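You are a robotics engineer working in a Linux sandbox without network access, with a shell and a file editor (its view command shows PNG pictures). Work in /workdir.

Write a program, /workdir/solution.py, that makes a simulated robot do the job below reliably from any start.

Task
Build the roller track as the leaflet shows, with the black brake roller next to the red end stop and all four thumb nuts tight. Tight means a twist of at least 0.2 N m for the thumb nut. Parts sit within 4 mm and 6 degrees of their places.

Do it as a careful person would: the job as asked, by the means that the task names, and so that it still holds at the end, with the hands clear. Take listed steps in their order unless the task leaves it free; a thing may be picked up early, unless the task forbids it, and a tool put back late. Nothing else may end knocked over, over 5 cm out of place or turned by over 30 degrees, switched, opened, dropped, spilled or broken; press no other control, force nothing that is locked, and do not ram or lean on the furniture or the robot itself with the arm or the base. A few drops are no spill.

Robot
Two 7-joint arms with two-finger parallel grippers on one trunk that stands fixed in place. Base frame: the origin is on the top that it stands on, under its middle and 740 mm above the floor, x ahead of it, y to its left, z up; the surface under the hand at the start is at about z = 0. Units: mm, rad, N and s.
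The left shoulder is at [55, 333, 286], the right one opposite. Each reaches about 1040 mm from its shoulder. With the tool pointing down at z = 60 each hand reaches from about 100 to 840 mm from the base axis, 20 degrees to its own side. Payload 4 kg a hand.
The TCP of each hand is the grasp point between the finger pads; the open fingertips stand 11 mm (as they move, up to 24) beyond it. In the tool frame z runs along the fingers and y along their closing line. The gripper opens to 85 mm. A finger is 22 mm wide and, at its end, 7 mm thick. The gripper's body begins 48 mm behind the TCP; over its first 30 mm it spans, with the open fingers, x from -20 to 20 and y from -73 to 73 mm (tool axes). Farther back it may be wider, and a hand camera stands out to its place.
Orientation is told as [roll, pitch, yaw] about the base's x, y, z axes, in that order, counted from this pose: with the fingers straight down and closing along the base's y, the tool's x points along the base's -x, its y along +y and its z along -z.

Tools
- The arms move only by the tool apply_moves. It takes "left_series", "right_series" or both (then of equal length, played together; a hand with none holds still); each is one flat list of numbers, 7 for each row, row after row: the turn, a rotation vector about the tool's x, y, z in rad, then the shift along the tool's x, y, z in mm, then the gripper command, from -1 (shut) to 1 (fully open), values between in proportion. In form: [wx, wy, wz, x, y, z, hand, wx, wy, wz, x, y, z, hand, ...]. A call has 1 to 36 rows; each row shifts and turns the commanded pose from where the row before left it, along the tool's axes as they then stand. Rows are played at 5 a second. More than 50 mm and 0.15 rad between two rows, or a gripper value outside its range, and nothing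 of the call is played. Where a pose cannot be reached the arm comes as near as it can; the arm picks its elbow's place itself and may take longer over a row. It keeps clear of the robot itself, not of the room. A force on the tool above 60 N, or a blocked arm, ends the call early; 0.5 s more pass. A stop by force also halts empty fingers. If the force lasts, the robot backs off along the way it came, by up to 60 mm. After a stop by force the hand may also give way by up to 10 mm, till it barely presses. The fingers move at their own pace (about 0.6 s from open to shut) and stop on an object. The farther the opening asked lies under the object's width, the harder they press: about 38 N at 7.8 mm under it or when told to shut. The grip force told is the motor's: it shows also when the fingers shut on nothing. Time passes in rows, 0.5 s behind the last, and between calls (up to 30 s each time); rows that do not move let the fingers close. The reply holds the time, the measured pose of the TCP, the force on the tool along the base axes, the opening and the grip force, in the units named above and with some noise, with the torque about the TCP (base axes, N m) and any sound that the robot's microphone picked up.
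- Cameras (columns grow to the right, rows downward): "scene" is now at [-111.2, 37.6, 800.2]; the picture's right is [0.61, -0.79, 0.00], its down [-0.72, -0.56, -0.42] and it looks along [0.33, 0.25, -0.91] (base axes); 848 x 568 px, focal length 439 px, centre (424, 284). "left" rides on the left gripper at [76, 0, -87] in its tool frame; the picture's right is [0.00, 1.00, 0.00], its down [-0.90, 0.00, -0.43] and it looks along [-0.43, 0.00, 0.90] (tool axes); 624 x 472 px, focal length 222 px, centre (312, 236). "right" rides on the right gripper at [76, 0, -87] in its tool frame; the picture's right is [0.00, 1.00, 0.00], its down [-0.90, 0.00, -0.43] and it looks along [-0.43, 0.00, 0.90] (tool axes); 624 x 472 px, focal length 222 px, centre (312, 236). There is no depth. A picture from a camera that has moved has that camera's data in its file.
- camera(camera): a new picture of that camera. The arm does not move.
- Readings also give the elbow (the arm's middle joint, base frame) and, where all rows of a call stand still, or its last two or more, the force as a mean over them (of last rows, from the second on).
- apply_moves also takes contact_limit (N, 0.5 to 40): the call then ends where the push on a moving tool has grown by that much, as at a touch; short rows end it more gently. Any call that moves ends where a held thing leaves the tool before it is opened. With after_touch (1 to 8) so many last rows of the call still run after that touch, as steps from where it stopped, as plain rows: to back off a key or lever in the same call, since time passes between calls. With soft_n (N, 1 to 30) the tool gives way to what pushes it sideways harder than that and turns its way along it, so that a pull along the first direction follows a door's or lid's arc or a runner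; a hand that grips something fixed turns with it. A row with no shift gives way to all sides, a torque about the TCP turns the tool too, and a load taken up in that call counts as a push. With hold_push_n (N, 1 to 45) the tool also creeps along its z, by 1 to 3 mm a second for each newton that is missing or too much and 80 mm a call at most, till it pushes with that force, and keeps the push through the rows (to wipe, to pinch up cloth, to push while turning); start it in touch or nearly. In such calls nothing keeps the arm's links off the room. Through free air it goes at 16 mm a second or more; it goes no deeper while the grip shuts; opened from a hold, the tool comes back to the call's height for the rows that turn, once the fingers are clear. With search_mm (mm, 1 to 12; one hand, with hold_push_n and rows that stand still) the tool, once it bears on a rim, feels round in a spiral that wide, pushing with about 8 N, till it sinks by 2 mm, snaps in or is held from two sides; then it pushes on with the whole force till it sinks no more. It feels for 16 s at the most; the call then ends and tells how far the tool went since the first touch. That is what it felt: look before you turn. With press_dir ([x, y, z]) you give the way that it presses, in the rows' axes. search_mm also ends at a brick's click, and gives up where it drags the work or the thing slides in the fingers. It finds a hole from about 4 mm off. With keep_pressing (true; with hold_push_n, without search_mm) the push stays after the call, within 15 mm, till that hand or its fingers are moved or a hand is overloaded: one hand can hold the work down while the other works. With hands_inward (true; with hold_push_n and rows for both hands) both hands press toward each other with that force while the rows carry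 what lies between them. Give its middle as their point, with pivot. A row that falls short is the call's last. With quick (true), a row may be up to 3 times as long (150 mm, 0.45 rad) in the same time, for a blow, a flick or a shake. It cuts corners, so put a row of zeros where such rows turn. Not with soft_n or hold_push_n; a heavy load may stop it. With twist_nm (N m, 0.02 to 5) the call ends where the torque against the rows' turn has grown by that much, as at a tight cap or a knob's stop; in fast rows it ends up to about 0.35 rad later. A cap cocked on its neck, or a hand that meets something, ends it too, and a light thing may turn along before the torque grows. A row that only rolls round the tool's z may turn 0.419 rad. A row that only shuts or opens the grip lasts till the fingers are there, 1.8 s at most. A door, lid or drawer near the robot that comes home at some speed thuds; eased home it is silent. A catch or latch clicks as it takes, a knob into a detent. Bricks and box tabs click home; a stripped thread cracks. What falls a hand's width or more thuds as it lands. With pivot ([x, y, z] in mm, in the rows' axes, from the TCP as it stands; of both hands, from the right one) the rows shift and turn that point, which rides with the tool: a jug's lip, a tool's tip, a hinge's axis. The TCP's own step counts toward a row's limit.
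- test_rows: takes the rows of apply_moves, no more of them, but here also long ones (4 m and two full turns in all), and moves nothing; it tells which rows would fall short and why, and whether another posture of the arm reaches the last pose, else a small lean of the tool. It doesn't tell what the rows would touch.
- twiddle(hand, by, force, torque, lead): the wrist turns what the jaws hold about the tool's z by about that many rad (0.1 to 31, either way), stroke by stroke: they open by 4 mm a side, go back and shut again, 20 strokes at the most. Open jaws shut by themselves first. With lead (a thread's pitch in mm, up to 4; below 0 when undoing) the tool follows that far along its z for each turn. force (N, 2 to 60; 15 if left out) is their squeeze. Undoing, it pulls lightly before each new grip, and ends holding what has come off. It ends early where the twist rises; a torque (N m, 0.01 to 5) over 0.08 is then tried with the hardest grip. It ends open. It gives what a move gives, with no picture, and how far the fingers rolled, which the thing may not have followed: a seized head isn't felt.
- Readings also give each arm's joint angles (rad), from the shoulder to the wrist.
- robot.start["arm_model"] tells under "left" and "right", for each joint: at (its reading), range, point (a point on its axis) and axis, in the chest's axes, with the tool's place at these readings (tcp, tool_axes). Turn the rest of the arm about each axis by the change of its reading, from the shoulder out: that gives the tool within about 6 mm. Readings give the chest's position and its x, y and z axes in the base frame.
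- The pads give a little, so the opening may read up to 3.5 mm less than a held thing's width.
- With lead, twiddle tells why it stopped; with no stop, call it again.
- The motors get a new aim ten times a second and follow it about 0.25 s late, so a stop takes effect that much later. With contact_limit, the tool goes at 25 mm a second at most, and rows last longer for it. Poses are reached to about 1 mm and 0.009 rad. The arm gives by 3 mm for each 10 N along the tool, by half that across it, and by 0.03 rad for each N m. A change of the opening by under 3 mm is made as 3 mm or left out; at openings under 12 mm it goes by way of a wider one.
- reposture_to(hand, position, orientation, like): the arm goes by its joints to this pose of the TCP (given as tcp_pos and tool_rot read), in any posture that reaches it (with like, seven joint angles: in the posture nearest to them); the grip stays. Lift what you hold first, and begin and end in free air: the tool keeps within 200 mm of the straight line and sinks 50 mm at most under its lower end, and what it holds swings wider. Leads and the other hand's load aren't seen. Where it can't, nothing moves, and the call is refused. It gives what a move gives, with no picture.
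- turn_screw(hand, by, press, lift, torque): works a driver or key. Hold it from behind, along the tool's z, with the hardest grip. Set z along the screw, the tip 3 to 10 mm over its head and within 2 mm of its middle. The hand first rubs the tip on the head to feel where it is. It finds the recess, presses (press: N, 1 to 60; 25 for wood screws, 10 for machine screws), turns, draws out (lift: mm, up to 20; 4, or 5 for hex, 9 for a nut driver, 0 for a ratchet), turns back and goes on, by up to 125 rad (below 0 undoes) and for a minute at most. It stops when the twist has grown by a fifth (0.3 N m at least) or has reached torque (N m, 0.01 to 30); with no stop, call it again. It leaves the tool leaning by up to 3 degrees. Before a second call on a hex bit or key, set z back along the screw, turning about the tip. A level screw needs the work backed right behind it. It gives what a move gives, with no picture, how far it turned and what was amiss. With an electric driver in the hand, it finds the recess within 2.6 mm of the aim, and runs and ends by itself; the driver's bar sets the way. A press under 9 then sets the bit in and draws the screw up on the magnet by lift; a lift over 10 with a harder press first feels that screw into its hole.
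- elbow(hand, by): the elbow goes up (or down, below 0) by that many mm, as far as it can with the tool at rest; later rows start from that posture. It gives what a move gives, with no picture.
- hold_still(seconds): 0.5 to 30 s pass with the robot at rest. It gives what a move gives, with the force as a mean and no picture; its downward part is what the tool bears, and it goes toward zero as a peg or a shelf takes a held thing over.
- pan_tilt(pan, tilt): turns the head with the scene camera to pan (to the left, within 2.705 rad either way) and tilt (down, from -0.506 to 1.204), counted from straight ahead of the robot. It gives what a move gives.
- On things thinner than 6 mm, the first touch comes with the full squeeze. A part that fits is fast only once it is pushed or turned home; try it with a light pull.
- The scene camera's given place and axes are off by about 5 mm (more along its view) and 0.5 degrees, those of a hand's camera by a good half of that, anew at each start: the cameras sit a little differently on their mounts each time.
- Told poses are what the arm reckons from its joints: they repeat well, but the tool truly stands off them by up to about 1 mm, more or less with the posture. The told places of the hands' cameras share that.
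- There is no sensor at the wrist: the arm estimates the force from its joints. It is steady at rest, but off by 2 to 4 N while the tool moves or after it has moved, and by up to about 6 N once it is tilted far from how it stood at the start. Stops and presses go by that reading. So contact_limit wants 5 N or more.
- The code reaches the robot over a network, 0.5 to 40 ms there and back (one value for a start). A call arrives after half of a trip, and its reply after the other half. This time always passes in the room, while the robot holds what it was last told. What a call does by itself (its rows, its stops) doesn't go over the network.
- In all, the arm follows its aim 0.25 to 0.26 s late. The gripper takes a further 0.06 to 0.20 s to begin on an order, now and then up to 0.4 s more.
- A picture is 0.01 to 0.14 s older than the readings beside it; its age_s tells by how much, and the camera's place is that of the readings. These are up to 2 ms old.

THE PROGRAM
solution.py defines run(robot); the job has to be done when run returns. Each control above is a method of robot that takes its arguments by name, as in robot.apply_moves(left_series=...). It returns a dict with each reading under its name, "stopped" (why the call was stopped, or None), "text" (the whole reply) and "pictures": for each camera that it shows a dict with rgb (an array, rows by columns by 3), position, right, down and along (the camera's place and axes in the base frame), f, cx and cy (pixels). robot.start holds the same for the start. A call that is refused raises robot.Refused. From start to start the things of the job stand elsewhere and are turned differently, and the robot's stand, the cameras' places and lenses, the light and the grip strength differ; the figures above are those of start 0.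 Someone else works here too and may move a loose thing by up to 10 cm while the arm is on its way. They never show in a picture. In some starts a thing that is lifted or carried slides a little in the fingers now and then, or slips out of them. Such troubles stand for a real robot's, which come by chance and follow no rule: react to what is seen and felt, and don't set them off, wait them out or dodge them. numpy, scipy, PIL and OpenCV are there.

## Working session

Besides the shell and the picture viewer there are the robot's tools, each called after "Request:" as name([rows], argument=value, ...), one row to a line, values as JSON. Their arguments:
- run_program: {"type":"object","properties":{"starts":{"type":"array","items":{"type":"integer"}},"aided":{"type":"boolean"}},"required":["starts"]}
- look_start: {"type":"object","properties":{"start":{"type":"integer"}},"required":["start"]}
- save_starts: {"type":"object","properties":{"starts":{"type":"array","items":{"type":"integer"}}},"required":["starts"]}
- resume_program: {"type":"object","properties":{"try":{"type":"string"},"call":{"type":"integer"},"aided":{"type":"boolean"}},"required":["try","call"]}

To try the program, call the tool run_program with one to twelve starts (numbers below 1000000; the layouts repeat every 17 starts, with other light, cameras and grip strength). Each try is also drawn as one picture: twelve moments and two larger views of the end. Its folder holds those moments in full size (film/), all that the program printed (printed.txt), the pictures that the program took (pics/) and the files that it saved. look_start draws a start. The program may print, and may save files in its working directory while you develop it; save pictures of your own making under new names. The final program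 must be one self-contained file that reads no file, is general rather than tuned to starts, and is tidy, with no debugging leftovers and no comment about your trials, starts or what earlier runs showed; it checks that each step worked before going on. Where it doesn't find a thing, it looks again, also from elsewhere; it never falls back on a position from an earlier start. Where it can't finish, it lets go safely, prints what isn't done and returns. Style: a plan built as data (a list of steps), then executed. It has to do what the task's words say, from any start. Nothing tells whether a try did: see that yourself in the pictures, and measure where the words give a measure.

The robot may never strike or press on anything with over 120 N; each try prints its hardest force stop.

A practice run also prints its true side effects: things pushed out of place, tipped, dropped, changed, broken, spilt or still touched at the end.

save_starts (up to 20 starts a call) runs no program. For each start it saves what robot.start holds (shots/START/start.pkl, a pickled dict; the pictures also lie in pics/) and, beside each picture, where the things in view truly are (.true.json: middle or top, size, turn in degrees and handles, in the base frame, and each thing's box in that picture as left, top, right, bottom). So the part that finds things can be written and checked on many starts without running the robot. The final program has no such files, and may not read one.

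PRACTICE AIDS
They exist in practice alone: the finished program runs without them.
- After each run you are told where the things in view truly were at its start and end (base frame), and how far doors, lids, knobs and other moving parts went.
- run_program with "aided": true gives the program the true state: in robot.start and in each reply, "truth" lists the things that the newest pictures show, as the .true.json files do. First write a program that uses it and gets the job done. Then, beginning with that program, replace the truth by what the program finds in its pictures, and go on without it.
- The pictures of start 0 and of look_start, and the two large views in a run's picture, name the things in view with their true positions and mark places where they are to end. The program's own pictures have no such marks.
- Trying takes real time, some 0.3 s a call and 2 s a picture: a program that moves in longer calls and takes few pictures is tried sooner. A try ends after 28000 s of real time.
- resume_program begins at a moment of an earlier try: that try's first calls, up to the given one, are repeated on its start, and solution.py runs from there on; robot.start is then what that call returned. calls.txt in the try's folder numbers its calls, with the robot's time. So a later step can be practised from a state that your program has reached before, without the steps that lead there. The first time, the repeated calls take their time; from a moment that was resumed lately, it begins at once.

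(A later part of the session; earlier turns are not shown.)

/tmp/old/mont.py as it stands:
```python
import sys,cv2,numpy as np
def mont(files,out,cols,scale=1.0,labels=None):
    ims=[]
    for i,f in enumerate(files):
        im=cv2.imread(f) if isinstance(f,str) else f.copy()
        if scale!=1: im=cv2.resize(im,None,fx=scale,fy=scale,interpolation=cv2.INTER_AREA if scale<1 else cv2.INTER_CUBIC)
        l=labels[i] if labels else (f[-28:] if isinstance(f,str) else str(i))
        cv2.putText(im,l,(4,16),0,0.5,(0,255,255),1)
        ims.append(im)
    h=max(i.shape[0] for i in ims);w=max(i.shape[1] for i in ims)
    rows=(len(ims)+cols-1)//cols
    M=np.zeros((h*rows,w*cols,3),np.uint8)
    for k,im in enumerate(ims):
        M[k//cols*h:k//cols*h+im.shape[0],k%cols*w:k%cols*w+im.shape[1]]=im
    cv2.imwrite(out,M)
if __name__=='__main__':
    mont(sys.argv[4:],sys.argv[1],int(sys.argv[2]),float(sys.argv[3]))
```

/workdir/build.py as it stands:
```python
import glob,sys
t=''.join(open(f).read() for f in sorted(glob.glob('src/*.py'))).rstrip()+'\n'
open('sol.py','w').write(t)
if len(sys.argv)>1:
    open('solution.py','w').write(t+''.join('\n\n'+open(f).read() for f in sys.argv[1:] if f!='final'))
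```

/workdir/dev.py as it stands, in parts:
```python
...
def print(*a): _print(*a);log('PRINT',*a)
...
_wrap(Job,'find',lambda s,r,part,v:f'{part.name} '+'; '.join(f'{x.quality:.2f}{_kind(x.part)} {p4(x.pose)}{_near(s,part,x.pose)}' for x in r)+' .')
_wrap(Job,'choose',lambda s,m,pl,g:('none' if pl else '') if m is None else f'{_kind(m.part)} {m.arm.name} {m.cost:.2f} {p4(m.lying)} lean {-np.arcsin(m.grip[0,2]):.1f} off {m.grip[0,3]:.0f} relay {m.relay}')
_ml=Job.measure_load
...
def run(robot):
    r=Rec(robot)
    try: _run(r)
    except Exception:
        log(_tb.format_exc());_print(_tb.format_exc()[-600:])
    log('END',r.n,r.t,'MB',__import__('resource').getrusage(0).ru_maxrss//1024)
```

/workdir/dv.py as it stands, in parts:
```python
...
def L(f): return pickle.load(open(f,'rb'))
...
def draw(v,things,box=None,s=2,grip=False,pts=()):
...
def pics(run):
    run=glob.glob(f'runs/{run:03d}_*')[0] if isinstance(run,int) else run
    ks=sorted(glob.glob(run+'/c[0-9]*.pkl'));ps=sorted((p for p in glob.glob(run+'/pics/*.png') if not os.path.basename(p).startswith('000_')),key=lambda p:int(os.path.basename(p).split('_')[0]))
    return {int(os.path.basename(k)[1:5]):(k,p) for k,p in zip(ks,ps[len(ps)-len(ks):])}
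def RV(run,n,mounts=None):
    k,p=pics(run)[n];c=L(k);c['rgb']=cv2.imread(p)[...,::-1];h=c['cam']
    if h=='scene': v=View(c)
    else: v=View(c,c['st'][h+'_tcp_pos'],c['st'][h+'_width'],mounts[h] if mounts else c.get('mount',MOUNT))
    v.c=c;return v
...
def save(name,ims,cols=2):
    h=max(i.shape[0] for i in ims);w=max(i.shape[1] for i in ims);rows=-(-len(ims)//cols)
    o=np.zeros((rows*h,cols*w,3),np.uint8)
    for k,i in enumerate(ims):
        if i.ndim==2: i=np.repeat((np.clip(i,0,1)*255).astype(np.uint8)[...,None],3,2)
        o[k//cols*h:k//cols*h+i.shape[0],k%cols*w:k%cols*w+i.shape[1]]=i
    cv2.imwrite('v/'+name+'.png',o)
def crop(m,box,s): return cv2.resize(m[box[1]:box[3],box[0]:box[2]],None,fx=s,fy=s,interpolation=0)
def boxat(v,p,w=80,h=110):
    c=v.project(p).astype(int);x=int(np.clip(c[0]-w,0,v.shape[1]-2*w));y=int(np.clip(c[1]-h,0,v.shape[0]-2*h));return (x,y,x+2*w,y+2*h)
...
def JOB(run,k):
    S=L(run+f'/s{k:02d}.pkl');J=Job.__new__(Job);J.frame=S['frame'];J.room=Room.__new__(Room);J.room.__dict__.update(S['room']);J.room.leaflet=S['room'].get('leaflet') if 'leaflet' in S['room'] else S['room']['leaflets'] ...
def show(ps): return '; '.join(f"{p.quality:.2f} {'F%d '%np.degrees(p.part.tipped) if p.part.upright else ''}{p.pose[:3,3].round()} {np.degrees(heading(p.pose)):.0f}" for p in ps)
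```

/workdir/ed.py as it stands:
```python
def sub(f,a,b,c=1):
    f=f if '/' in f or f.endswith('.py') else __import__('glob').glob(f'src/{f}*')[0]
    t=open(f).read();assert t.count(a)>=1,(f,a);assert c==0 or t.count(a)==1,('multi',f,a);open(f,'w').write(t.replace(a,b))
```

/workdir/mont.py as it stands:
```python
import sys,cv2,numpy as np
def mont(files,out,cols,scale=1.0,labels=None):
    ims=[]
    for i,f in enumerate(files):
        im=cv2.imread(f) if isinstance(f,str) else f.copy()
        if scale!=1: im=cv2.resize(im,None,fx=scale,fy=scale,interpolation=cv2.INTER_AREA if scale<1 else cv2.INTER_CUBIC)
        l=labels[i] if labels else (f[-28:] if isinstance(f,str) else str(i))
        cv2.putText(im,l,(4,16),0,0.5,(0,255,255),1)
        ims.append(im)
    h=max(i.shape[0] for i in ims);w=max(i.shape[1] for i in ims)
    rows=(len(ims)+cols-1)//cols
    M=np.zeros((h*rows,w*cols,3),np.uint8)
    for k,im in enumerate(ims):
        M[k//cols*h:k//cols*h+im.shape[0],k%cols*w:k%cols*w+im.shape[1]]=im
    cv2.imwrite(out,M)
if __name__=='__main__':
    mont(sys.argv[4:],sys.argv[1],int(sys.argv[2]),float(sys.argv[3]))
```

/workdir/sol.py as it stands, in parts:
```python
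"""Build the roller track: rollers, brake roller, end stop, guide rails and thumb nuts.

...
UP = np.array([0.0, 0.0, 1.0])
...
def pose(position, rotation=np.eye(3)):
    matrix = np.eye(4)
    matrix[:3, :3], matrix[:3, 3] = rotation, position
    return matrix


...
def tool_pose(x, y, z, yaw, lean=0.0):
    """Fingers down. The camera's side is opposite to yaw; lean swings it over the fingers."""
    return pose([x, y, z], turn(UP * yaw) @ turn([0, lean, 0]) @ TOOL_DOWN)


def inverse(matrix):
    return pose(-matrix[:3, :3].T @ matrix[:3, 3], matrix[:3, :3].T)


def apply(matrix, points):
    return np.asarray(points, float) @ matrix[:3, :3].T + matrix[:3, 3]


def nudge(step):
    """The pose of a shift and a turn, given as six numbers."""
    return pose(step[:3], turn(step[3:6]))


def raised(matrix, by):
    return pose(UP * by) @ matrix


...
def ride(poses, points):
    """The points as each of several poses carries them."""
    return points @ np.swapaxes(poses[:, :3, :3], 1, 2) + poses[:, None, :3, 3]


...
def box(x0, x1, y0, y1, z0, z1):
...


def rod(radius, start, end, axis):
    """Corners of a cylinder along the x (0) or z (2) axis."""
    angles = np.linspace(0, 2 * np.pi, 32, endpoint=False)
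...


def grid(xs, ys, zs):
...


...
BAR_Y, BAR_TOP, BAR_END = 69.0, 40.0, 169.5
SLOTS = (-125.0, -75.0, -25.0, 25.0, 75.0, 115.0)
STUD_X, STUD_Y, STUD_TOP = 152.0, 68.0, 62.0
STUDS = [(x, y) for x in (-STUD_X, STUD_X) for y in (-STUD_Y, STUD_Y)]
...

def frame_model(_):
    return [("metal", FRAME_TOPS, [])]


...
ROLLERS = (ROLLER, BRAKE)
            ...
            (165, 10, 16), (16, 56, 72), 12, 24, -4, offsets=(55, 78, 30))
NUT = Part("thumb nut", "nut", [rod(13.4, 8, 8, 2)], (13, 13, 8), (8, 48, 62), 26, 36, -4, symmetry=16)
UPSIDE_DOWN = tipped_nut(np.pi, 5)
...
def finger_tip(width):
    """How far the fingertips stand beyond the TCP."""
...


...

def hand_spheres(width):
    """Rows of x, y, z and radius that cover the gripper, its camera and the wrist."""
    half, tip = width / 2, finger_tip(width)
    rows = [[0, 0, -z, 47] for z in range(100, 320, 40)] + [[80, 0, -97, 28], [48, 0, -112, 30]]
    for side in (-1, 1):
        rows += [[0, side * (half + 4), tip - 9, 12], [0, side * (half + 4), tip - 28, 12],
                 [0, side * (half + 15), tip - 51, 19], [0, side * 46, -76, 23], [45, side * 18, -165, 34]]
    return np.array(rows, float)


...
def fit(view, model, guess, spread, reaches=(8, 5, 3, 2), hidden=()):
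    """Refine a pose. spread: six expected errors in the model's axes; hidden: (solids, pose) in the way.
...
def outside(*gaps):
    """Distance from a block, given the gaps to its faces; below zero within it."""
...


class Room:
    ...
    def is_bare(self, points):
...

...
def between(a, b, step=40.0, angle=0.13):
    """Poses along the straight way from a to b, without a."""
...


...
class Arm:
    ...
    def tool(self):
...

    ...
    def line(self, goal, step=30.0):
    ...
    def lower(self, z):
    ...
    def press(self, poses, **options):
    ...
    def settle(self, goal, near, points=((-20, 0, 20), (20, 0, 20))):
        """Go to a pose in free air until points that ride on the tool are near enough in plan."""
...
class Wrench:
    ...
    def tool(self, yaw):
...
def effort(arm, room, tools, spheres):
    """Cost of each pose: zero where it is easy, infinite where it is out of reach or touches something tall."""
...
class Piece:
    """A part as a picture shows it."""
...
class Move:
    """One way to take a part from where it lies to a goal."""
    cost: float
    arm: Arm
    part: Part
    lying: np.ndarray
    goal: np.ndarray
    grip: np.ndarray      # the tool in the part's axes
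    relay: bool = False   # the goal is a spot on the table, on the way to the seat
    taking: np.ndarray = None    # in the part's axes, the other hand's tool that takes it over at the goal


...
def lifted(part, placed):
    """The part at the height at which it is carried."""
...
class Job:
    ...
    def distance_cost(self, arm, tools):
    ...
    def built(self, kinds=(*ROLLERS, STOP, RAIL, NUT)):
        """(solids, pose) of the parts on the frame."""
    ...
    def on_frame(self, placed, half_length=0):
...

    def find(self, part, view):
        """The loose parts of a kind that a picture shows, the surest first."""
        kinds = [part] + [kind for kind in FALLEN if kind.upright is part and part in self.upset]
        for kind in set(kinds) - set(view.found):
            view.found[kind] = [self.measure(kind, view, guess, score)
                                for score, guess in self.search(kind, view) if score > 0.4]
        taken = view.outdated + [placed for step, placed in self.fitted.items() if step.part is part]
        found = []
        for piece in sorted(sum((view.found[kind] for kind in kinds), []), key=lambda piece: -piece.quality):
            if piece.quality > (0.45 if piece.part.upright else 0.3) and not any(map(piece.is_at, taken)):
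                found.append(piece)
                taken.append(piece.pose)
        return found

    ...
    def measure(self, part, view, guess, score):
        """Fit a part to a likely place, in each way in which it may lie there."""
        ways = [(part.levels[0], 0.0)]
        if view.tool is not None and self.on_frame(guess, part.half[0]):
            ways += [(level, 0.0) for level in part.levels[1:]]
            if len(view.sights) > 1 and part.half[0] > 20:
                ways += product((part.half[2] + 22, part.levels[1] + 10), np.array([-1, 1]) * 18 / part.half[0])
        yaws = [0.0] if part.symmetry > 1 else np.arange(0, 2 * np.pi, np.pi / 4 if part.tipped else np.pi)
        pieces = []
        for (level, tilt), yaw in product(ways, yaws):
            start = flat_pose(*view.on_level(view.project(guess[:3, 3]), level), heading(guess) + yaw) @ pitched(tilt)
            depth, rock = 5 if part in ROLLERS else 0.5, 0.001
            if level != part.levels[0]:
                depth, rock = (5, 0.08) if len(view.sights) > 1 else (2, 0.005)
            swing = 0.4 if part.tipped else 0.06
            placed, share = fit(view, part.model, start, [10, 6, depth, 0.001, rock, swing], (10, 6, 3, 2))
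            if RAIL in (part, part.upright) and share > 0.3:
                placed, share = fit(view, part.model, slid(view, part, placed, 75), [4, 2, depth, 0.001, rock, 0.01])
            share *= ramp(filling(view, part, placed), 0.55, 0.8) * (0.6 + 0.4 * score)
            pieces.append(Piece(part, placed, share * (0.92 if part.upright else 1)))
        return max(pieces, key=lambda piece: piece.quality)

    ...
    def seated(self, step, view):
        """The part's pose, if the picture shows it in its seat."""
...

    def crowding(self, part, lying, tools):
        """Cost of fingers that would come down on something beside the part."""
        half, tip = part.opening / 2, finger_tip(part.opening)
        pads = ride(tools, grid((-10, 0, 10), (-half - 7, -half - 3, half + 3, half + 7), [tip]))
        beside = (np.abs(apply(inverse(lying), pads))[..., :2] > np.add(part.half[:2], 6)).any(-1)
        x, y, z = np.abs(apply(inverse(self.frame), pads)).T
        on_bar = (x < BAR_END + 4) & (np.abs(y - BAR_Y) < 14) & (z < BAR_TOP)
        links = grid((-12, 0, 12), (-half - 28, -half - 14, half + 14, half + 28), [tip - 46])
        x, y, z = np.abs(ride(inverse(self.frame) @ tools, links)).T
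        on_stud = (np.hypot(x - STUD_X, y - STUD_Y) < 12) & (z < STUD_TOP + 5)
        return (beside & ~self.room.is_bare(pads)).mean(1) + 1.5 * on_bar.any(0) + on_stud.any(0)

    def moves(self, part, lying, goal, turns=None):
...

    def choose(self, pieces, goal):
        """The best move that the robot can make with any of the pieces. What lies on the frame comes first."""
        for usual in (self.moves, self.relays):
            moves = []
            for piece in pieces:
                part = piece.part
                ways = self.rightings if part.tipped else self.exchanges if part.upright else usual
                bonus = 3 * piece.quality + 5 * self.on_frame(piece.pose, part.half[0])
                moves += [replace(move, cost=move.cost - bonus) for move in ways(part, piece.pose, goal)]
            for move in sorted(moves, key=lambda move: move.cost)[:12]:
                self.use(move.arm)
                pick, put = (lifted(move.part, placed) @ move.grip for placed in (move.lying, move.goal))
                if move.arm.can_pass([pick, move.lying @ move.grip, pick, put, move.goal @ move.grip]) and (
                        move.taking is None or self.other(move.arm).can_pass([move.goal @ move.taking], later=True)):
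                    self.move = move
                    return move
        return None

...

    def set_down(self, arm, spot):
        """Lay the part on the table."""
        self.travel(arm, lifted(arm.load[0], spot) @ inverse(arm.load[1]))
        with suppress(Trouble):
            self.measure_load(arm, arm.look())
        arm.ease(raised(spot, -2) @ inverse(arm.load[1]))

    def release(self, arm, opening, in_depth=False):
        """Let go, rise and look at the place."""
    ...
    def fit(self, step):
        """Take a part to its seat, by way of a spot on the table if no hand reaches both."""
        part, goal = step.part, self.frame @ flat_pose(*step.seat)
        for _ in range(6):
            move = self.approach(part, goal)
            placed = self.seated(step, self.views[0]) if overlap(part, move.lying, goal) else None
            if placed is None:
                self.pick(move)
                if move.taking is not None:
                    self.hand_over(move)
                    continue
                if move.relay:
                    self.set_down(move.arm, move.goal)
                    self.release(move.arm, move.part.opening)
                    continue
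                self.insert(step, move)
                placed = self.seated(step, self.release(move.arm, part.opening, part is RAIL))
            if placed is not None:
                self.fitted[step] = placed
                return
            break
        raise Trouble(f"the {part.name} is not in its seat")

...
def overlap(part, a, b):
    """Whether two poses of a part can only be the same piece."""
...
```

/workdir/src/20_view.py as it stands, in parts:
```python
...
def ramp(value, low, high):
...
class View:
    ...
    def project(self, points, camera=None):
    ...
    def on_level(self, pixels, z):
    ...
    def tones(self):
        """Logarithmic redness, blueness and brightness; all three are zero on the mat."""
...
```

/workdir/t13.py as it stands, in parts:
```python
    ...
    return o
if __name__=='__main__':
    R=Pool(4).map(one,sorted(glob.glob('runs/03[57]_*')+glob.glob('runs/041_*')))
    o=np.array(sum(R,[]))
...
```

View /workdir/v/a.png

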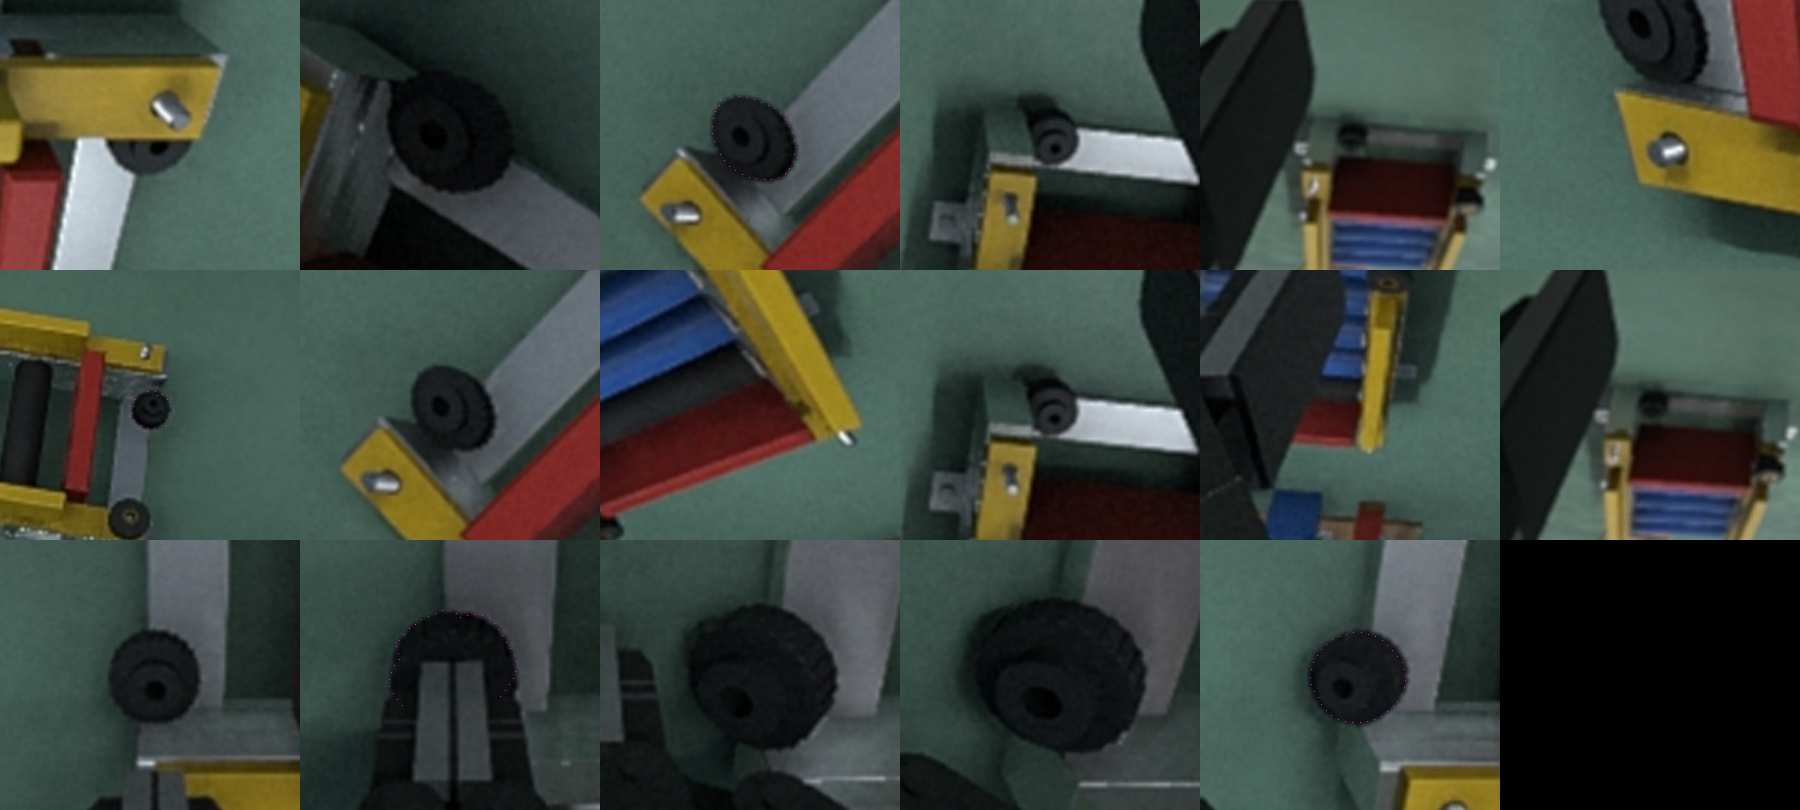

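```bash
cd /workdir && python3 - <<'E'
from ed import sub
sub('15','''

def frame_model(_):''','''FRAME_BLOCKS = [*[box(-BAR_END, BAR_END, y - 10, y + 10, 0, BAR_TOP) for y in (-BAR_Y, BAR_Y)],
                *[box(x - 12, x + 12, -BAR_Y, BAR_Y, 0, 8) for x in (-155, 155)],
                *[box(x - 12, x + 12, y - 9, y + 9, 0, 6) for x in (-98, 98) for y in (-88, 88)],
                *[box(x - 8, x + 8, y - 8, y + 8, 0, STUD_TOP) for x, y in STUDS]]


def frame_model(_):''')
sub('15','(13, 13, 8), (8, 48, 62), 26','(13, 13, 8), (8, 48, 62, 16), 26')
sub('15','''def hand_spheres(width):''','''def finger_points(width):
    """Points on the underside of the fingers and their links."""
    half, tip = width / 2, finger_tip(width)
    rows = ((11, 0, 0), (11, 7, 0), (6, 15, 6), (11, 7, 16), (14, 12, 30), (14, 22, 38), (14, 32, 46))
    return np.vstack([grid((-x, 0, x), (-half - y, half + y), [tip - z]) for x, y, z in rows])


def hand_spheres(width):''')
sub('60','''        x, y, z = np.abs(apply(inverse(self.frame), pads)).T
        on_bar = (x < BAR_END + 4) & (np.abs(y - BAR_Y) < 14) & (z < BAR_TOP)
        links = grid((-12, 0, 12), (-half - 28, -half - 14, half + 14, half + 28), [tip - 46])
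        x, y, z = np.abs(ride(inverse(self.frame) @ tools, links)).T
        on_stud = (np.hypot(x - STUD_X, y - STUD_Y) < 12) & (z < STUD_TOP + 5)
        return (beside & ~self.room.is_bare(pads)).mean(1) + 1.5 * on_bar.any(0) + on_stud.any(0)
''','''        gap = self.gap_to_track(ride(tools, finger_points(part.opening))).min(1)
        return (beside & ~self.room.is_bare(pads)).mean(1) + 2 * ramp(gap, 3, -2) + ramp(gap, 0, -10)
''')
sub('60','''    def crowding(self, part, lying, tools):''','''    def gap_to_track(self, points):
        """How far points are from the frame and the parts on it; below zero within or under them."""
        blocks = FRAME_BLOCKS + [apply(inverse(self.frame) @ placed, solid)
                                 for solids, placed in self.built() for solid in solids]
        lows, highs = np.array([[block.min(0) - 99 * UP, block.max(0)] for block in blocks]).swapaxes(0, 1)
        local = apply(inverse(self.frame), points)[..., None, :]
        return outside(*np.moveaxis(np.maximum(lows - local, local - highs), -1, 0)).min(-1)

    def crowding(self, part, lying, tools):''')
sub('60','''    def find(self, part, view):''','''    def in_pocket(self, part, placed):
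        """Whether it is a nut that lies low between the ends of the bars, where the fingers have little room."""
        x, y, z = np.abs(apply(inverse(self.frame), placed[:3, 3]))
        return NUT in (part, part.upright) and 130 < x < BAR_END + 15 and y < BAR_Y - 14 and z < 30

    def find(self, part, view):''')
sub('60','''        ways = [(part.levels[0], 0.0)]
''','''        if part.tipped and self.in_pocket(part, guess):    # it may lean there in any way
            return Piece(part, pose(view.on_level(view.project(guess[:3, 3]), 15)), 0.5)
        ways = [(part.levels[0], 0.0)]
''')
sub('60','''    def choose(self, pieces, goal):''','''    def sweeps(self, part, lying, _):
        """Ways to push a nut out from between the ends of the bars. The hand leans away from the nearer stud."""
        x, y, _ = apply(inverse(self.frame), lying[:3, 3])
        behind = SLOTS[5] + 25 if x > 0 else SLOTS[0] - 28
        tips = self.frame @ nudge([behind, 0.8 * np.clip(y, -48, 48), 10, y / 130, 0, 0])
        goal = pose(self.frame[:3, 0] * (np.sign(x) * (BAR_END + 45) - behind)) @ lying
        moves = []
        for arm, yaw in product(self.arms, (0, np.pi)):
            grip = inverse(lying) @ tips @ tool_pose(0, 0, finger_tip(0), yaw)
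            tools = np.array([lying, goal, lifted(part, lying), lifted(part, goal)]) @ grip
            cost = 2 + effort(arm, self.room, tools, hand_spheres(30)).max() + self.distance_cost(arm, tools)[0]
            moves += [Move(cost, arm, part, lying, goal, grip, sweep=True)] * int(np.isfinite(cost))
        return moves

    def choose(self, pieces, goal):''')
sub('60','''                ways = self.rightings if part.tipped else self.exchanges if part.upright else usual
                bonus = 3 * piece.quality + 5 * self.on_frame(piece.pose, part.half[0])
                moves += [replace(move, cost=move.cost - bonus) for move in ways(part, piece.pose, goal)]
''','''                kinds = [self.rightings if part.tipped else self.exchanges if part.upright else usual]
                if self.in_pocket(part, piece.pose):
                    kinds = [self.sweeps] + kinds * (part is NUT)
                bonus = 3 * piece.quality + 5 * self.on_frame(piece.pose, part.half[0])
                moves += [replace(move, cost=move.cost - bonus)
                          for ways in kinds for move in ways(part, piece.pose, goal)]
''')
sub('60','''    taking: np.ndarray = None ''','''    sweep: bool = False   # the shut fingers push the part to the goal
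    taking: np.ndarray = None ''')
sub('60','''    def set_down(self, arm, spot):''','''    def sweep(self, move):
        """Push a nut out of the frame with shut fingers."""
        arm, start = move.arm, move.lying @ move.grip
        arm.grip(0)
        arm.settle(raised(start, 62), 1.2)
        arm.lower(start[2, 3])
        arm.press(between(arm.aim, move.goal @ inverse(move.lying) @ arm.aim, 5.0))
        arm.line(raised(arm.aim, 65))
        self.release(arm, move.part.opening)

    def set_down(self, arm, spot):''')
sub('60','''            placed = self.seated(step, self.views[0]) if overlap(part, move.lying, goal) else None
''','''            if move.sweep:
                self.sweep(move)
                continue
            placed = self.seated(step, self.views[0]) if overlap(part, move.lying, goal) else None
''')
sub('dev.py',"relay {m.relay}')","relay {m.relay} sweep {m.sweep}')")
E
python3 build.py >/dev/null; cat > t15.py <<'E'
from dv import *
from multiprocessing import Pool
def one(run):
    o=[];P=pics(run);tot=0
    ks=[k for k in range(10,19) if os.path.exists(run+f'/s{k:02d}.pkl')];calls=[L(run+f'/s{k:02d}.pkl')['call'] for k in ks]
    for n in P:
        if n<calls[0]: continue
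        k=[k for k,c in zip(ks,calls) if c<=n][-1]
        if k%2: continue
        J=JOB(run,min(k+1,ks[-1]));J.upset={NUT};v=RV(run,n);tot+=1
        if v.c.get('load'): continue
        T=[np.array(x['centre']) for x in v.c['truth'] or [] if x['name']=='thumb nut']
        for f in J.find(NUT,v):
            if min([np.hypot(*(t-f.pose[:3,3])[:2]) for t in T]+[99])>15: o.append((run[5:],n,show([f]),apply(inverse(J.frame),f.pose[:3,3]).round(),J.in_pocket(f.part,f.pose)))
    return o,tot
if __name__=='__main__':
    R=Pool(2).map(one,sorted(glob.glob('runs/03[57]_*')+glob.glob('runs/041_*')))
    print(sum(r[1] for r in R))
    for r in R:
        for x in r[0]: print(*x)
E
time python3 t15.py; python3 res.py 41 45 16
```

```text
607
035_start17 235 0.50 F180 [312. 523.  15.] 0 [-154.    7.   15.] True
035_start17 362 0.50 F180 [308. 206.  15.] 0 [163.   3.  15.] True
035_start17 426 0.50 F180 [307. 215.  15.] 0 [154.   2.  15.] True
035_start23 235 0.50 F180 [307. 622.  15.] 0 [-152.    3.   15.] True
035_start27 227 0.50 F180 [322. 222.  15.] 0 [-151.   17.   15.] True
035_start27 227 0.50 F180 [300. 223.  15.] 0 [-151.   -5.   15.] True
035_start27 369 0.50 F180 [308. -98.  15.] 0 [169.   4.  15.] True
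035_start36 373 0.50 F180 [349.  96.  15.] 0 [175.  44.  15.] True
035_start36 438 0.50 F180 [283. 116.  15.] 0 [155. -22.  15.] True
035_start52 321 0.50 F180 [307.  25.  15.] 0 [-156.    2.   15.] True
035_start52 394 0.50 F180 [299.  28.  15.] 0 [-158.   -6.   15.] True
035_start52 464 0.45 F90 [ 284. -300.   53.] -87 [170. -23.  53.] False
035_start55 242 0.50 F90 [357. 268.  15.] 0 [152.  52.  15.] True
035_start59 457 0.50 F180 [281. 113.  15.] 0 [157. -24.  15.] True
035_start62 320 0.50 F90 [291. -91.  15.] 0 [161. -14.  15.] True
037_start39 231 0.50 F90 [263. 573.  15.] 0 [-153.    8.   15.] True
037_start39 532 0.50 F180 [243. 265.  15.] 0 [156. -13.  15.] True
037_start40 238 0.50 F180 [317. 274.  15.] 0 [196.  11.  15.] False
037_start40 238 0.50 F180 [258. 298.  15.] 0 [172. -47.  15.] True
037_start40 299 0.50 F180 [307. 624.  15.] 0 [-154.    2.   15.] True
037_start43 436 0.50 F180 [301. -94.  15.] 0 [165.  -3.  15.] True
037_start43 528 0.50 F180 [286. -88.  15.] 0 [159. -18.  15.] True
037_start44 231 0.50 F180 [298. 223.  15.] 0 [-152.   -8.   15.] True
037_start44 293 0.50 F180 [310. 224.  15.] 0 [-153.    4.   15.] True
037_start44 319 0.50 F180 [261. 231.  15.] 0 [-160.  -45.   15.] True
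037_start44 428 0.50 F180 [262. 230.  15.] 0 [-159.  -44.   15.] True
037_start49 332 0.50 F180 [ 394. -303.   15.] 0 [164. -41.  15.] True
037_start49 516 0.50 F180 [ 406. -284.   15.] 0 [159. -19.  15.] True
037_start50 224 0.50 F180 [301. 121.  15.] 0 [-150.   -4.   15.] True
037_start53 252 0.50 F90 [274. 128.  15.] 0 [143. -31.  15.] True
037_start53 433 0.50 F180 [301.  98.  15.] 0 [173.  -5.  15.] True
037_start53 529 0.50 F180 [290. 115.  15.] 0 [156. -15.  15.] True
041_start38 178 0.50 F180 [358. 249.  15.] 0 [171.  53.  15.] True
041_start38 181 0.50 F180 [269. 286.  15.] 0 [135. -37.  15.] True
041_start38 181 0.50 F90 [254. 267.  15.] 0 [154. -51.  15.] True
041_start38 309 0.50 F90 [312. 576.  15.] 0 [-155.    7.   15.] True
041_start38 504 0.50 F180 [300. 274.  15.] 0 [147.  -5.  15.] True
041_start38 506 0.50 F180 [290. 265.  15.] 0 [156. -15.  15.] True
041_start40 224 0.50 F180 [319. 271.  15.] 0 [199.  14.  15.] False
041_start40 224 0.50 F90 [260. 296.  15.] 0 [174. -46.  15.] True
041_start41 322 0.50 F180 [258.  11.  15.] 0 [160. -47.  15.] True
041_start41 412 0.50 F180 [299.  -2.  15.] 0 [172.  -5.  15.] True
041_start45 235 0.50 F180 [305. 221.  15.] 0 [-150.   -0.   15.] True
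041_start45 444 0.50 F180 [262. 230.  15.] 0 [-159.  -43.   15.] True
041_start45 472 0.50 F180 [262. 230.  15.] 0 [-159.  -43.   15.] True
041_start45 500 0.50 F180 [263. 230.  15.] 0 [-159.  -42.   15.] True
041_start45 528 0.50 F180 [263. 231.  15.] 0 [-160.  -42.   15.] True
041_start45 556 0.50 F180 [266. 232.  15.] 0 [-161.  -40.   15.] True
041_start45 584 0.50 F180 [263. 229.  15.] 0 [-158.  -43.   15.] True
041_start46 313 0.50 F180 [305. 675.  15.] 0 [-154.    1.   15.] True
041_start46 430 0.50 F180 [294. 369.  15.] 0 [151. -12.  15.] True
041_start46 531 0.50 F180 [286. 362.  15.] 0 [158. -19.  15.] True
041_start51 273 0.50 F180 [302. 520.  15.] 0 [-151.   -2.   15.] True
041_start51 429 0.50 F180 [307. 216.  15.] 0 [153.   2.  15.] True
041_start51 525 0.50 F180 [289. 213.  15.] 0 [156. -15.  15.] True
041_start57 223 0.50 F90 [312. 620.  15.] 0 [-150.    7.   15.] True
041_start74 218 0.50 F180 [312. 622.  15.] 0 [-151.    7.   15.] True
041_start74 219 0.50 F180 [262. 636.  15.] 0 [-166.  -43.   15.] True
resume at call 433
real	1m15.532s
user	2m8.379s
sys	0m1.391s
```

```bash
cd /workdir && cat > t16.py <<'E'
from dv import *
import re
FP="""035_start17 235 312 523;035_start17 362 308 206;035_start17 426 307 215;035_start27 227 322 222;035_start27 369 308 -98;035_start36 373 349 96;035_start36 438 283 116;035_start55 242 357 268;035_start62 320 291 -91;037_start40 238 258 298;037_start44 319 261 231;037_start49 332 394 -303;037_start53 252 274 128;041_start38 178 358 249;041_start38 181 269 286;041_start41 322 258 11;041_start45 444 262 230;041_start74 219 262 636"""
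ims=[]
for r in FP.split(';'):
    run,n,x,y=r.split();v=RV('runs/'+run,int(n));p=np.array([float(x),float(y),15])
    ims.append(draw(v,[([rod(13.3,-5,5,2)],pose(p))],boxat(v,p,50,45),3))
save('a',ims,6)
E
python3 t16.py
```

```text
(no output)
```

View /workdir/v/a.png

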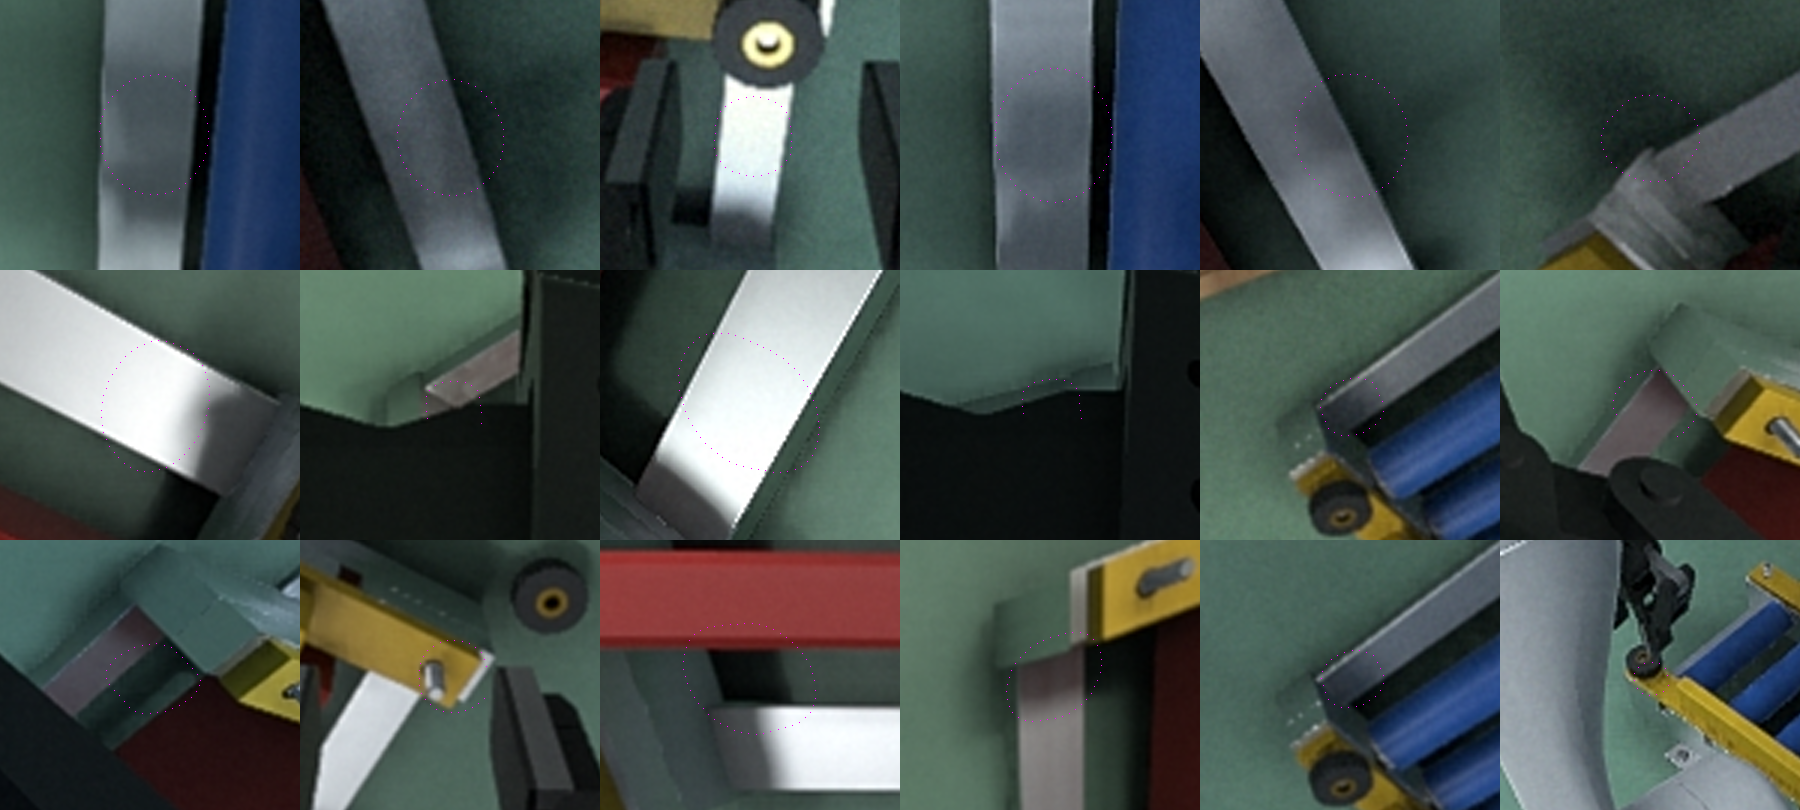

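```bash
cd /workdir && python3 - <<'E'
from ed import sub
sub('60','''        if part.tipped and self.in_pocket(part, guess):    # it may lean there in any way
            return Piece(part, pose(view.on_level(view.project(guess[:3, 3]), 15)), 0.5)
''','')
sub('60','''            depth, rock = 5 if part in ROLLERS else 0.5, 0.001
            if level != part.levels[0]:
                depth, rock = (5, 0.08) if len(view.sights) > 1 else (2, 0.005)
            swing = 0.4 if part.tipped else 0.06
            placed, share = fit(view, part.model, start, [10, 6, depth, 0.001, rock, swing], (10, 6, 3, 2))
''','''            depth, roll, rock = 5 if part in ROLLERS else 0.5, 0.001, 0.001
            if level != part.levels[0]:
                depth, rock = (5, 0.08) if len(view.sights) > 1 else (2, 0.005)
                roll, rock = (0.3, 0.3) if part.tipped else (roll, rock)
            swing = 0.4 if part.tipped else 0.06
            placed, share = fit(view, part.model, start, [10, 6, depth, roll, rock, swing], (10, 6, 3, 2))
''')
sub('15','''    return replace(NUT, colour="dark", solids=solids, half=(13, 13, level), levels=(level, 40 + level), opening=40,
                   tip_level=max(1.5 - level, -9), leans=(-0.3, -0.45, 0.7), upright=NUT, tipped=angle)''','''    return replace(NUT, colour="dark", solids=solids, half=(13, 13, level), levels=(level, 40 + level, 15), opening=40,
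                   tip_level=max(1.5 - level, -9), leans=(-0.3, -0.45, 0.7), upright=NUT, tipped=angle)''')
E
python3 build.py >/dev/null; python3 t14.py; time python3 t15.py
```

```text
041 263 vis 1.0 d 248 [] [] | 
041 355 vis 1.0 d 202 [0.57] ['0.19 F180 [ 337. -101.   46.] 20'] | 
041 440 vis 1.0 d 321 [0.67] ['0.53 F180 [339. -84.  45.] -11'] | 0.53 F180 [339. -84.  45.] -11
041 448 vis 1.0 d 376 [0.8] ['0.36 F180 [346. -90.   5.] -4'] | 0.53 F90 [349. -97.  15.] 49
041 453 vis 1.0 d 664 [0.75] ['0.33 F180 [349. -96.  14.] -3'] | 
041 461 vis 0.6 d 324 [] [] | 
041 462 vis 1.0 d 909 [0.74] ['0.49 F180 [353. -94.   5.] -0'] | 0.49 F180 [353. -94.   5.] -0
041 468 vis 1.0 d 322 [] [] | 
041 472 vis 1.0 d 598 [] [] | 
041 476 vis 1.0 d 377 [0.79] ['0.44 F180 [346. -90.   5.] -2'] | 0.54 F90 [349. -96.  15.] 167
041 478 vis 1.0 d 726 [0.33, 0.0] ['0.00 F180 [379. -54.   5.] 0', '0.13 F180 [334. -77.   5.] -0'] | 
041 481 vis 1.0 d 665 [0.67] ['0.35 F180 [349. -93.  13.] 1'] | 
042 3 vis 1.0 d 199 [0.8] ['0.66 F180 [348. -95.  15.] 2'] | 0.68 F90 [348. -95.  16.] 176
042 6 vis 0.7 d 145 [0.72] ['0.58 F180 [347. -95.  16.] -4'] | 0.60 F90 [347. -95.  16.] -134
042 10 vis 0.9 d 137 [0.64] ['0.53 F180 [ 347. -101.   16.] -5'] | 0.53 F180 [ 347. -101.   16.] -5
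042 12 vis 1.0 d 140 [0.79] ['0.35 F180 [ 347. -102.   15.] 1'] | 0.51 F90 [ 346. -102.   15.] -172
042 14 vis 1.0 d 208 [0.78] ['0.69 F180 [ 348. -101.   15.] -7'] | 0.69 F180 [ 348. -101.   15.] -7
607
041_start45 580 0.50 F90 [338. -81.  53.] 72 [152.  33.  53.] False
real	1m22.917s
user	2m20.930s
sys	0m0.727s
```

```bash
cd /workdir && python3 res.py 41 45 16
```

```text
resume at call 433
```

Request:
resume_program(try="041_start45", call=433, aided=true)

```text
start 45: the program ran to its end; ended at 977 s after 174 calls; force stops 0; side effects: none; picture: runs/043_start45/film.png
truly, at the start (base frame, mm): track roller middle [382.0, 505.0, 22.0], turned 80.0 degrees; track roller middle [375.0, 463.0, 22.0], turned 80.0 degrees; track roller middle [360.0, 378.0, 22.0], turned 80.0 degrees; track roller middle [353.0, 336.0, 22.0], turned 80.0 degrees; brake roller middle [368.0, 426.0, 22.0], turned 80.0 degrees; end stop middle [393.0, -277.0, 26.0], turned -87.0 degrees; guide rail middle [345.0, -145.0, 16.0], turned -5.0 degrees; guide rail middle [379.0, -211.0, 16.0], turned 2.0 degrees; thumb nut middle [63.0, -101.0, 8.0], turned -158.0 degrees; thumb nut middle [71.0, -208.0, 8.0], turned -167.0 degrees; thumb nut middle [157.0, -234.0, 8.0], turned 103.0 degrees; thumb nut middle [185.0, -290.0, 8.0], turned -103.0 degrees; roller rest middle [368.0, 423.0, 6.0], turned -100.0 degrees; leaflet middle [592.0, 201.0, 133.0], turned -88.0 degrees; yellow route label middle [266.0, 756.0, 75.0], turned -90.0 degrees
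truly, at the end (base frame, mm): track roller middle [304.0, 95.0, 30.0], turned 90.0 degrees; track roller middle [306.0, 45.0, 30.0], turned 90.0 degrees; track roller middle [306.0, 145.0, 30.0], turned 90.0 degrees; track roller middle [306.0, 195.0, 30.0], turned 90.0 degrees; brake roller middle [305.0, -5.0, 30.0], turned 90.0 degrees; end stop middle [305.0, -45.0, 40.0], turned -90.0 degrees; guide rail middle [237.0, 70.0, 56.0], turned -90.0 degrees; guide rail middle [373.0, 70.0, 56.0], turned 90.0 degrees; thumb nut middle [237.0, 222.0, 56.0], turned 164.0 degrees; thumb nut middle [237.0, -82.0, 56.0], turned 147.0 degrees; thumb nut middle [373.0, -82.0, 56.0], turned 139.0 degrees; thumb nut middle [373.0, 222.0, 56.0], turned 107.0 degrees; yellow route label middle [266.0, 756.0, 75.0], turned -90.0 degrees; purple route label middle [266.0, 817.0, 75.0], turned -90.0 degrees; leaflet middle [592.0, 201.0, 133.0], turned -88.0 degrees; label dispenser middle [301.0, 878.0, 38.0], turned -90.0 degrees
fit thumb nut 4: the thumb nut is not in the fingers as it should be
```

```bash
cd /workdir && grep -v "pic \|^   find.*  \.$" runs/043_start45/log.txt | grep -n "find\|choose\|PRINT\|measure_load\|hold_push\|seated\|==" | sed 's/  */ /g' | cut -c1-200 | head -60; python3 - <<'E'
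from dv import *
run='runs/043_start45';F=L(run+'/s16.pkl')['frame'];last=None
for n,(k,_) in pics(run).items():
    t=[(tuple(apply(inverse(F),x['centre']).round()),x.get('tilt')) for x in L(k)['truth'] if x['name']=='thumb nut' and abs(x['centre'][2]-56)>1]
    if t and t!=last: print(n,np.array(t[0][0]),t[0][1]);last=t
E
```

```text
1:== 16 fit thumb nut 4 call 1 t=0 cpu=0
9: find thumb nut 0.55 FALLEN90 [349.5 -96.4 15.1 49.3 -19.7] err [ 1.5 -1.4 -0.9] .
10: choose FALLEN90 left -4.54 [349.5 -96.4 15.1 49.3 -19.7] lean -0.6 off 3 relay False sweep True
14: find thumb nut 0.56 FALLEN90 [348.7 -94.9 12.6 -93.5 43.1] err [ 0.7 0.1 -3.4] .
15: choose FALLEN90 left -4.64 [348.7 -94.9 12.6 -93.5 43.1] lean 0.7 off -4 relay False sweep True
19: [27 apply l 15 t=747.5] {'hold_push_n': 8, 'press_dir': [4.351215910744813e-17, 0.32991899396044, 0.9440092464717342]} [ 330.7 -144.5 32.7] w 0.0 18.2 F [-0.4 2.5 9.5] Tz -0.03 q [1.4 0.8 0.3 0.2]
23: find thumb nut 0.72 FALLEN180 [ 354.6 -153.4 5. 7.9 -0. ] err [ 0.6 -0.4 -3. ] .
24: choose FALLEN180 left 0.90 [ 354.6 -153.4 5. 165.4 0. ] lean 0.7 off 12 relay True sweep False
28: find thumb nut 0.80 FALLEN180 [ 354.5 -153.6 5.1 0.3 -0. ] err [ 0.5 -0.6 -2.9] .
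29: choose FALLEN180 left 0.87 [ 354.5 -153.6 5.1 157.8 0. ] lean 0.7 off 12 relay True sweep False
33:PRINT fit thumb nut 4: the thumb nut is not in the fingers as it should be
35: measure_load [ -4.8 -0. 24.9 -0. -699.9 0. ] change [-0.4 0.5 0.1] err [-0.1 0.2 -2.3] 61.7
40: find thumb nut 0.73 FALLEN180 [ 408.2 -195.7 5. -0.9 0. ] err [ 0.2 0.3 -3. ] .
41: choose FALLEN180 left 0.12 [ 408.2 -195.7 5. 89.1 -0. ] lean 0.7 off 12 relay True sweep False
45: find thumb nut 0.80 FALLEN180 [ 408. -196. 5.2 -0.5 0. ] err [-0. 0. -2.8] .
46: choose FALLEN180 left 0.10 [ 408. -196. 5.2 67. -0. ] lean 0.7 off 12 relay True sweep False
50: find thumb nut 0.78 FALLEN180 [ 407.9 -196.1 5. 11.5 -0. ] err [-0.1 -0.1 -3. ] .
51: choose FALLEN180 left 0.14 [ 407.9 -196.1 5. 79. -0. ] lean 0.7 off 12 relay True sweep False
55: measure_load [ -6.6 0.1 28.8 0. -856.5 0. ] change [ -1. -4.2 -156.5] err [-0. -0.9 -7.2] -19.2
57: measure_load [ -6.3 0.1 28.3 0. -858.5 0. ] change [ 0.2 0.5 -2.1] err [ 5.8 -0.4 -2.9] -37.3
61: find thumb nut 0.79 [ 436.3 -322.2 8. -0. -0. ] err [ 0.3 -0.2 -0. ] .
63: choose right -1.49 [ 436.3 -322.2 8. 67.5 -0. ] lean -0.0 off 0 relay False sweep False
67: find thumb nut 0.86 [ 436.5 -322.5 7.8 -0.2 0. ] err [ 0.5 -0.5 -0.2] .
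68: choose right -2.39 [ 436.5 -322.5 7.8 67.3 -0. ] lean -0.0 off 0 relay False sweep False
72: measure_load [ 0.1 0.1 19.5 0. 0.5 -0. ] change [ 0.5 -0. 0.5] err [ 0.7 -0.1 -0.2]
74: measure_load [ 0. 0.1 19.5 0.1 7.9 -0. ] change [0.1 0. 7.4] err [-0.2 0.4 0.2]
80: seated fit thumb nut 4 [ 0.5 0.1 -0.5 -0. 0.1 -0. ] err [ 0.1 0.4 -0.6]
81:== 17 tighten thumb nut 4 call 91 t=827.9 cpu=10
83: seated tighten thumb nut 4 [ 0.9 0.1 0. -0. 0.1 -0. ] err [ 0.2 -0. -0. ]
182: seated tighten thumb nut 4 [ 0.8 0.2 -5.8 0. 0.2 -0. ] err [0.2 0.1 0.1]
183:== 18 check the track call 170 t=968.3 cpu=10
186: seated fit track roller 1 [ 0.2 -0.2 -2.5 -0. 0.4 -0.7] err [-0.5 0.7 -2.5] -0.1
188: seated fit track roller 2 [ 0. -1.1 -0.6 0. 0.1 0.3] err [-0.7 -0.2 -0.6] -0.0
190: seated fit track roller 3 [-0. -1. 0.2 0. 0. -0.7] err [ 1.2 -0.1 0.2] -0.1
192: seated fit track roller 4 [-0. -0.8 0.7 0. 0. -0.2] err [-0.8 0.1 0.6] -0.1
194: seated fit the brake roller [-0.9 -0.7 1.4 0. 2.6 -2.6] err [-0.8 0.3 1.4] -0.2
196: seated fit the end stop [-0.2 -0.5 0.8 -0.1 -0.3 -0.4] err [-0.1 0.4 0.7] -0.1
198: seated fit guide rail 1 [ 0.9 2.5 -2.6 0.1 -0.9 -2.3] err [ 2.7 -0.1 -2.7] -0.2
200: seated fit guide rail 2 [-0. 0.4 -1.5 0. 0.2 2.7] err [ 0.7 1. -1.6] 0.1
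201: seated fit thumb nut 1 [ 2. 0.6 -4.6 -0. 0.1 -0. ] err [ 1. -1. 1.4]
202: seated fit thumb nut 2 [ 1.9 -0. -4.7 -0. 0. -0. ] err [ 0.4 -1.1 1.3]
203: seated fit thumb nut 3 [-0.7 0.5 -3.4 -0. 0.1 -0. ] err [0.6 1.7 2.5]
204: seated fit thumb nut 4 NONE err [0. 0.8 6. ]
206: seated fit thumb nut 4 [ 0.9 0.2 -6.3 0. -0. -0. ] err [ 0.3 -0.1 -0.3]
1 [166.  43.  16.] 180
31 [224.  49.   8.] 180
42 [224.  50.   8.] 180
44 [267. 104.  89.] 179
49 [267. 103.   8.] 180
66 [267. 102.   8.] 179
68 [395. 160.  90.] 118
72 [393. 131.   8.] 0
84 [393. 131.   8.] 1
86 [130.  68.  94.] 1
91 [153.  68.  62.] 0
```

```bash
cd /workdir && grep -n -B6 -A3 "PRINT" runs/043_start45/log.txt | sed 's/  */ /g' | cut -c1-160; python3 - <<'E'
from dv import *
run='runs/043_start45';ims=[]
for n in pics(run):
    v=RV(run,n)
    if v.c.get('load') and n<72:
        exp=v.tool@v.c['load'][1];b=boxat(v,exp[:3,3],70,70)
        pl,sh=fit(v,UPSIDE_DOWN.model,exp,[1.5,.4,.3,.002,.004,.003],(5,3,2,2))
        w=RV(run,n);w.__dict__['dark']=np.maximum(w.nut,ramp(w.tones[2],-.85,-1.15));print(n,sh,fit(w,UPSIDE_DOWN.model,exp,[1.5,.4,.3,.002,.004,.003],(5,3,2,2))[1])
        ims+=[draw(v,[(UPSIDE_DOWN.solids,pl)],b,3,True),crop(v.dark,b,3)]
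save('a',ims,4)
E
```

```text
50- find thumb nut 0.80 FALLEN180 [ 354.5 -153.6 5.1 0.3 -0. ] err [ 0.5 -0.6 -2.9] .
51- choose FALLEN180 left 0.87 [ 354.5 -153.6 5.1 157.8 0. ] lean 0.7 off 12 relay True sweep False
52- [39 apply l 3 t=762.7] [ 343.9 -148.7 43.1] w 40.0 0.0 F [ 0.9 -1.7 1.8] Tz 0.33 q [ 1.4 0.8 0. -2.6] 
53- [40 apply l 4 t=764.1] {'contact_limit': 12} [ 343.7 -148.9 27.5] w 40.0 0.0 F [ 0.1 -1.4 3.6] Tz 0.35 q [ 1.4 0.8 0. -2.6] 
54- [41 apply l 1 t=765.2] [ 343.6 -149. 27.8] w 25.7 23.9 F [ 0.2 -2. 3.5] Tz 0.34 q [ 1.4 0.8 0. -2.6] 
55- [42 pic left]
56:PRINT fit thumb nut 4: the thumb nut is not in the fingers as it should be
57- [43 apply l 8 t=767.6] [ 397.5 -191.3 108.9] w 25.7 23.7 F [ 0. -0.6 0.7] Tz 0.03 q [ 1.2 0.7 -0. -2. ] 
58- [44 pic left]
59- measure_load [ -4.8 -0. 24.9 -0. -699.9 0. ] change [-0.4 0.5 0.1] err [-0.1 0.2 -2.3] 61.7
42 0.23529411764705882 0.23529411764705882
44 0.7647058823529411 0.7647058823529411
66 0.3939393939393939 0.3939393939393939
68 0.7272727272727273 0.7272727272727273
```

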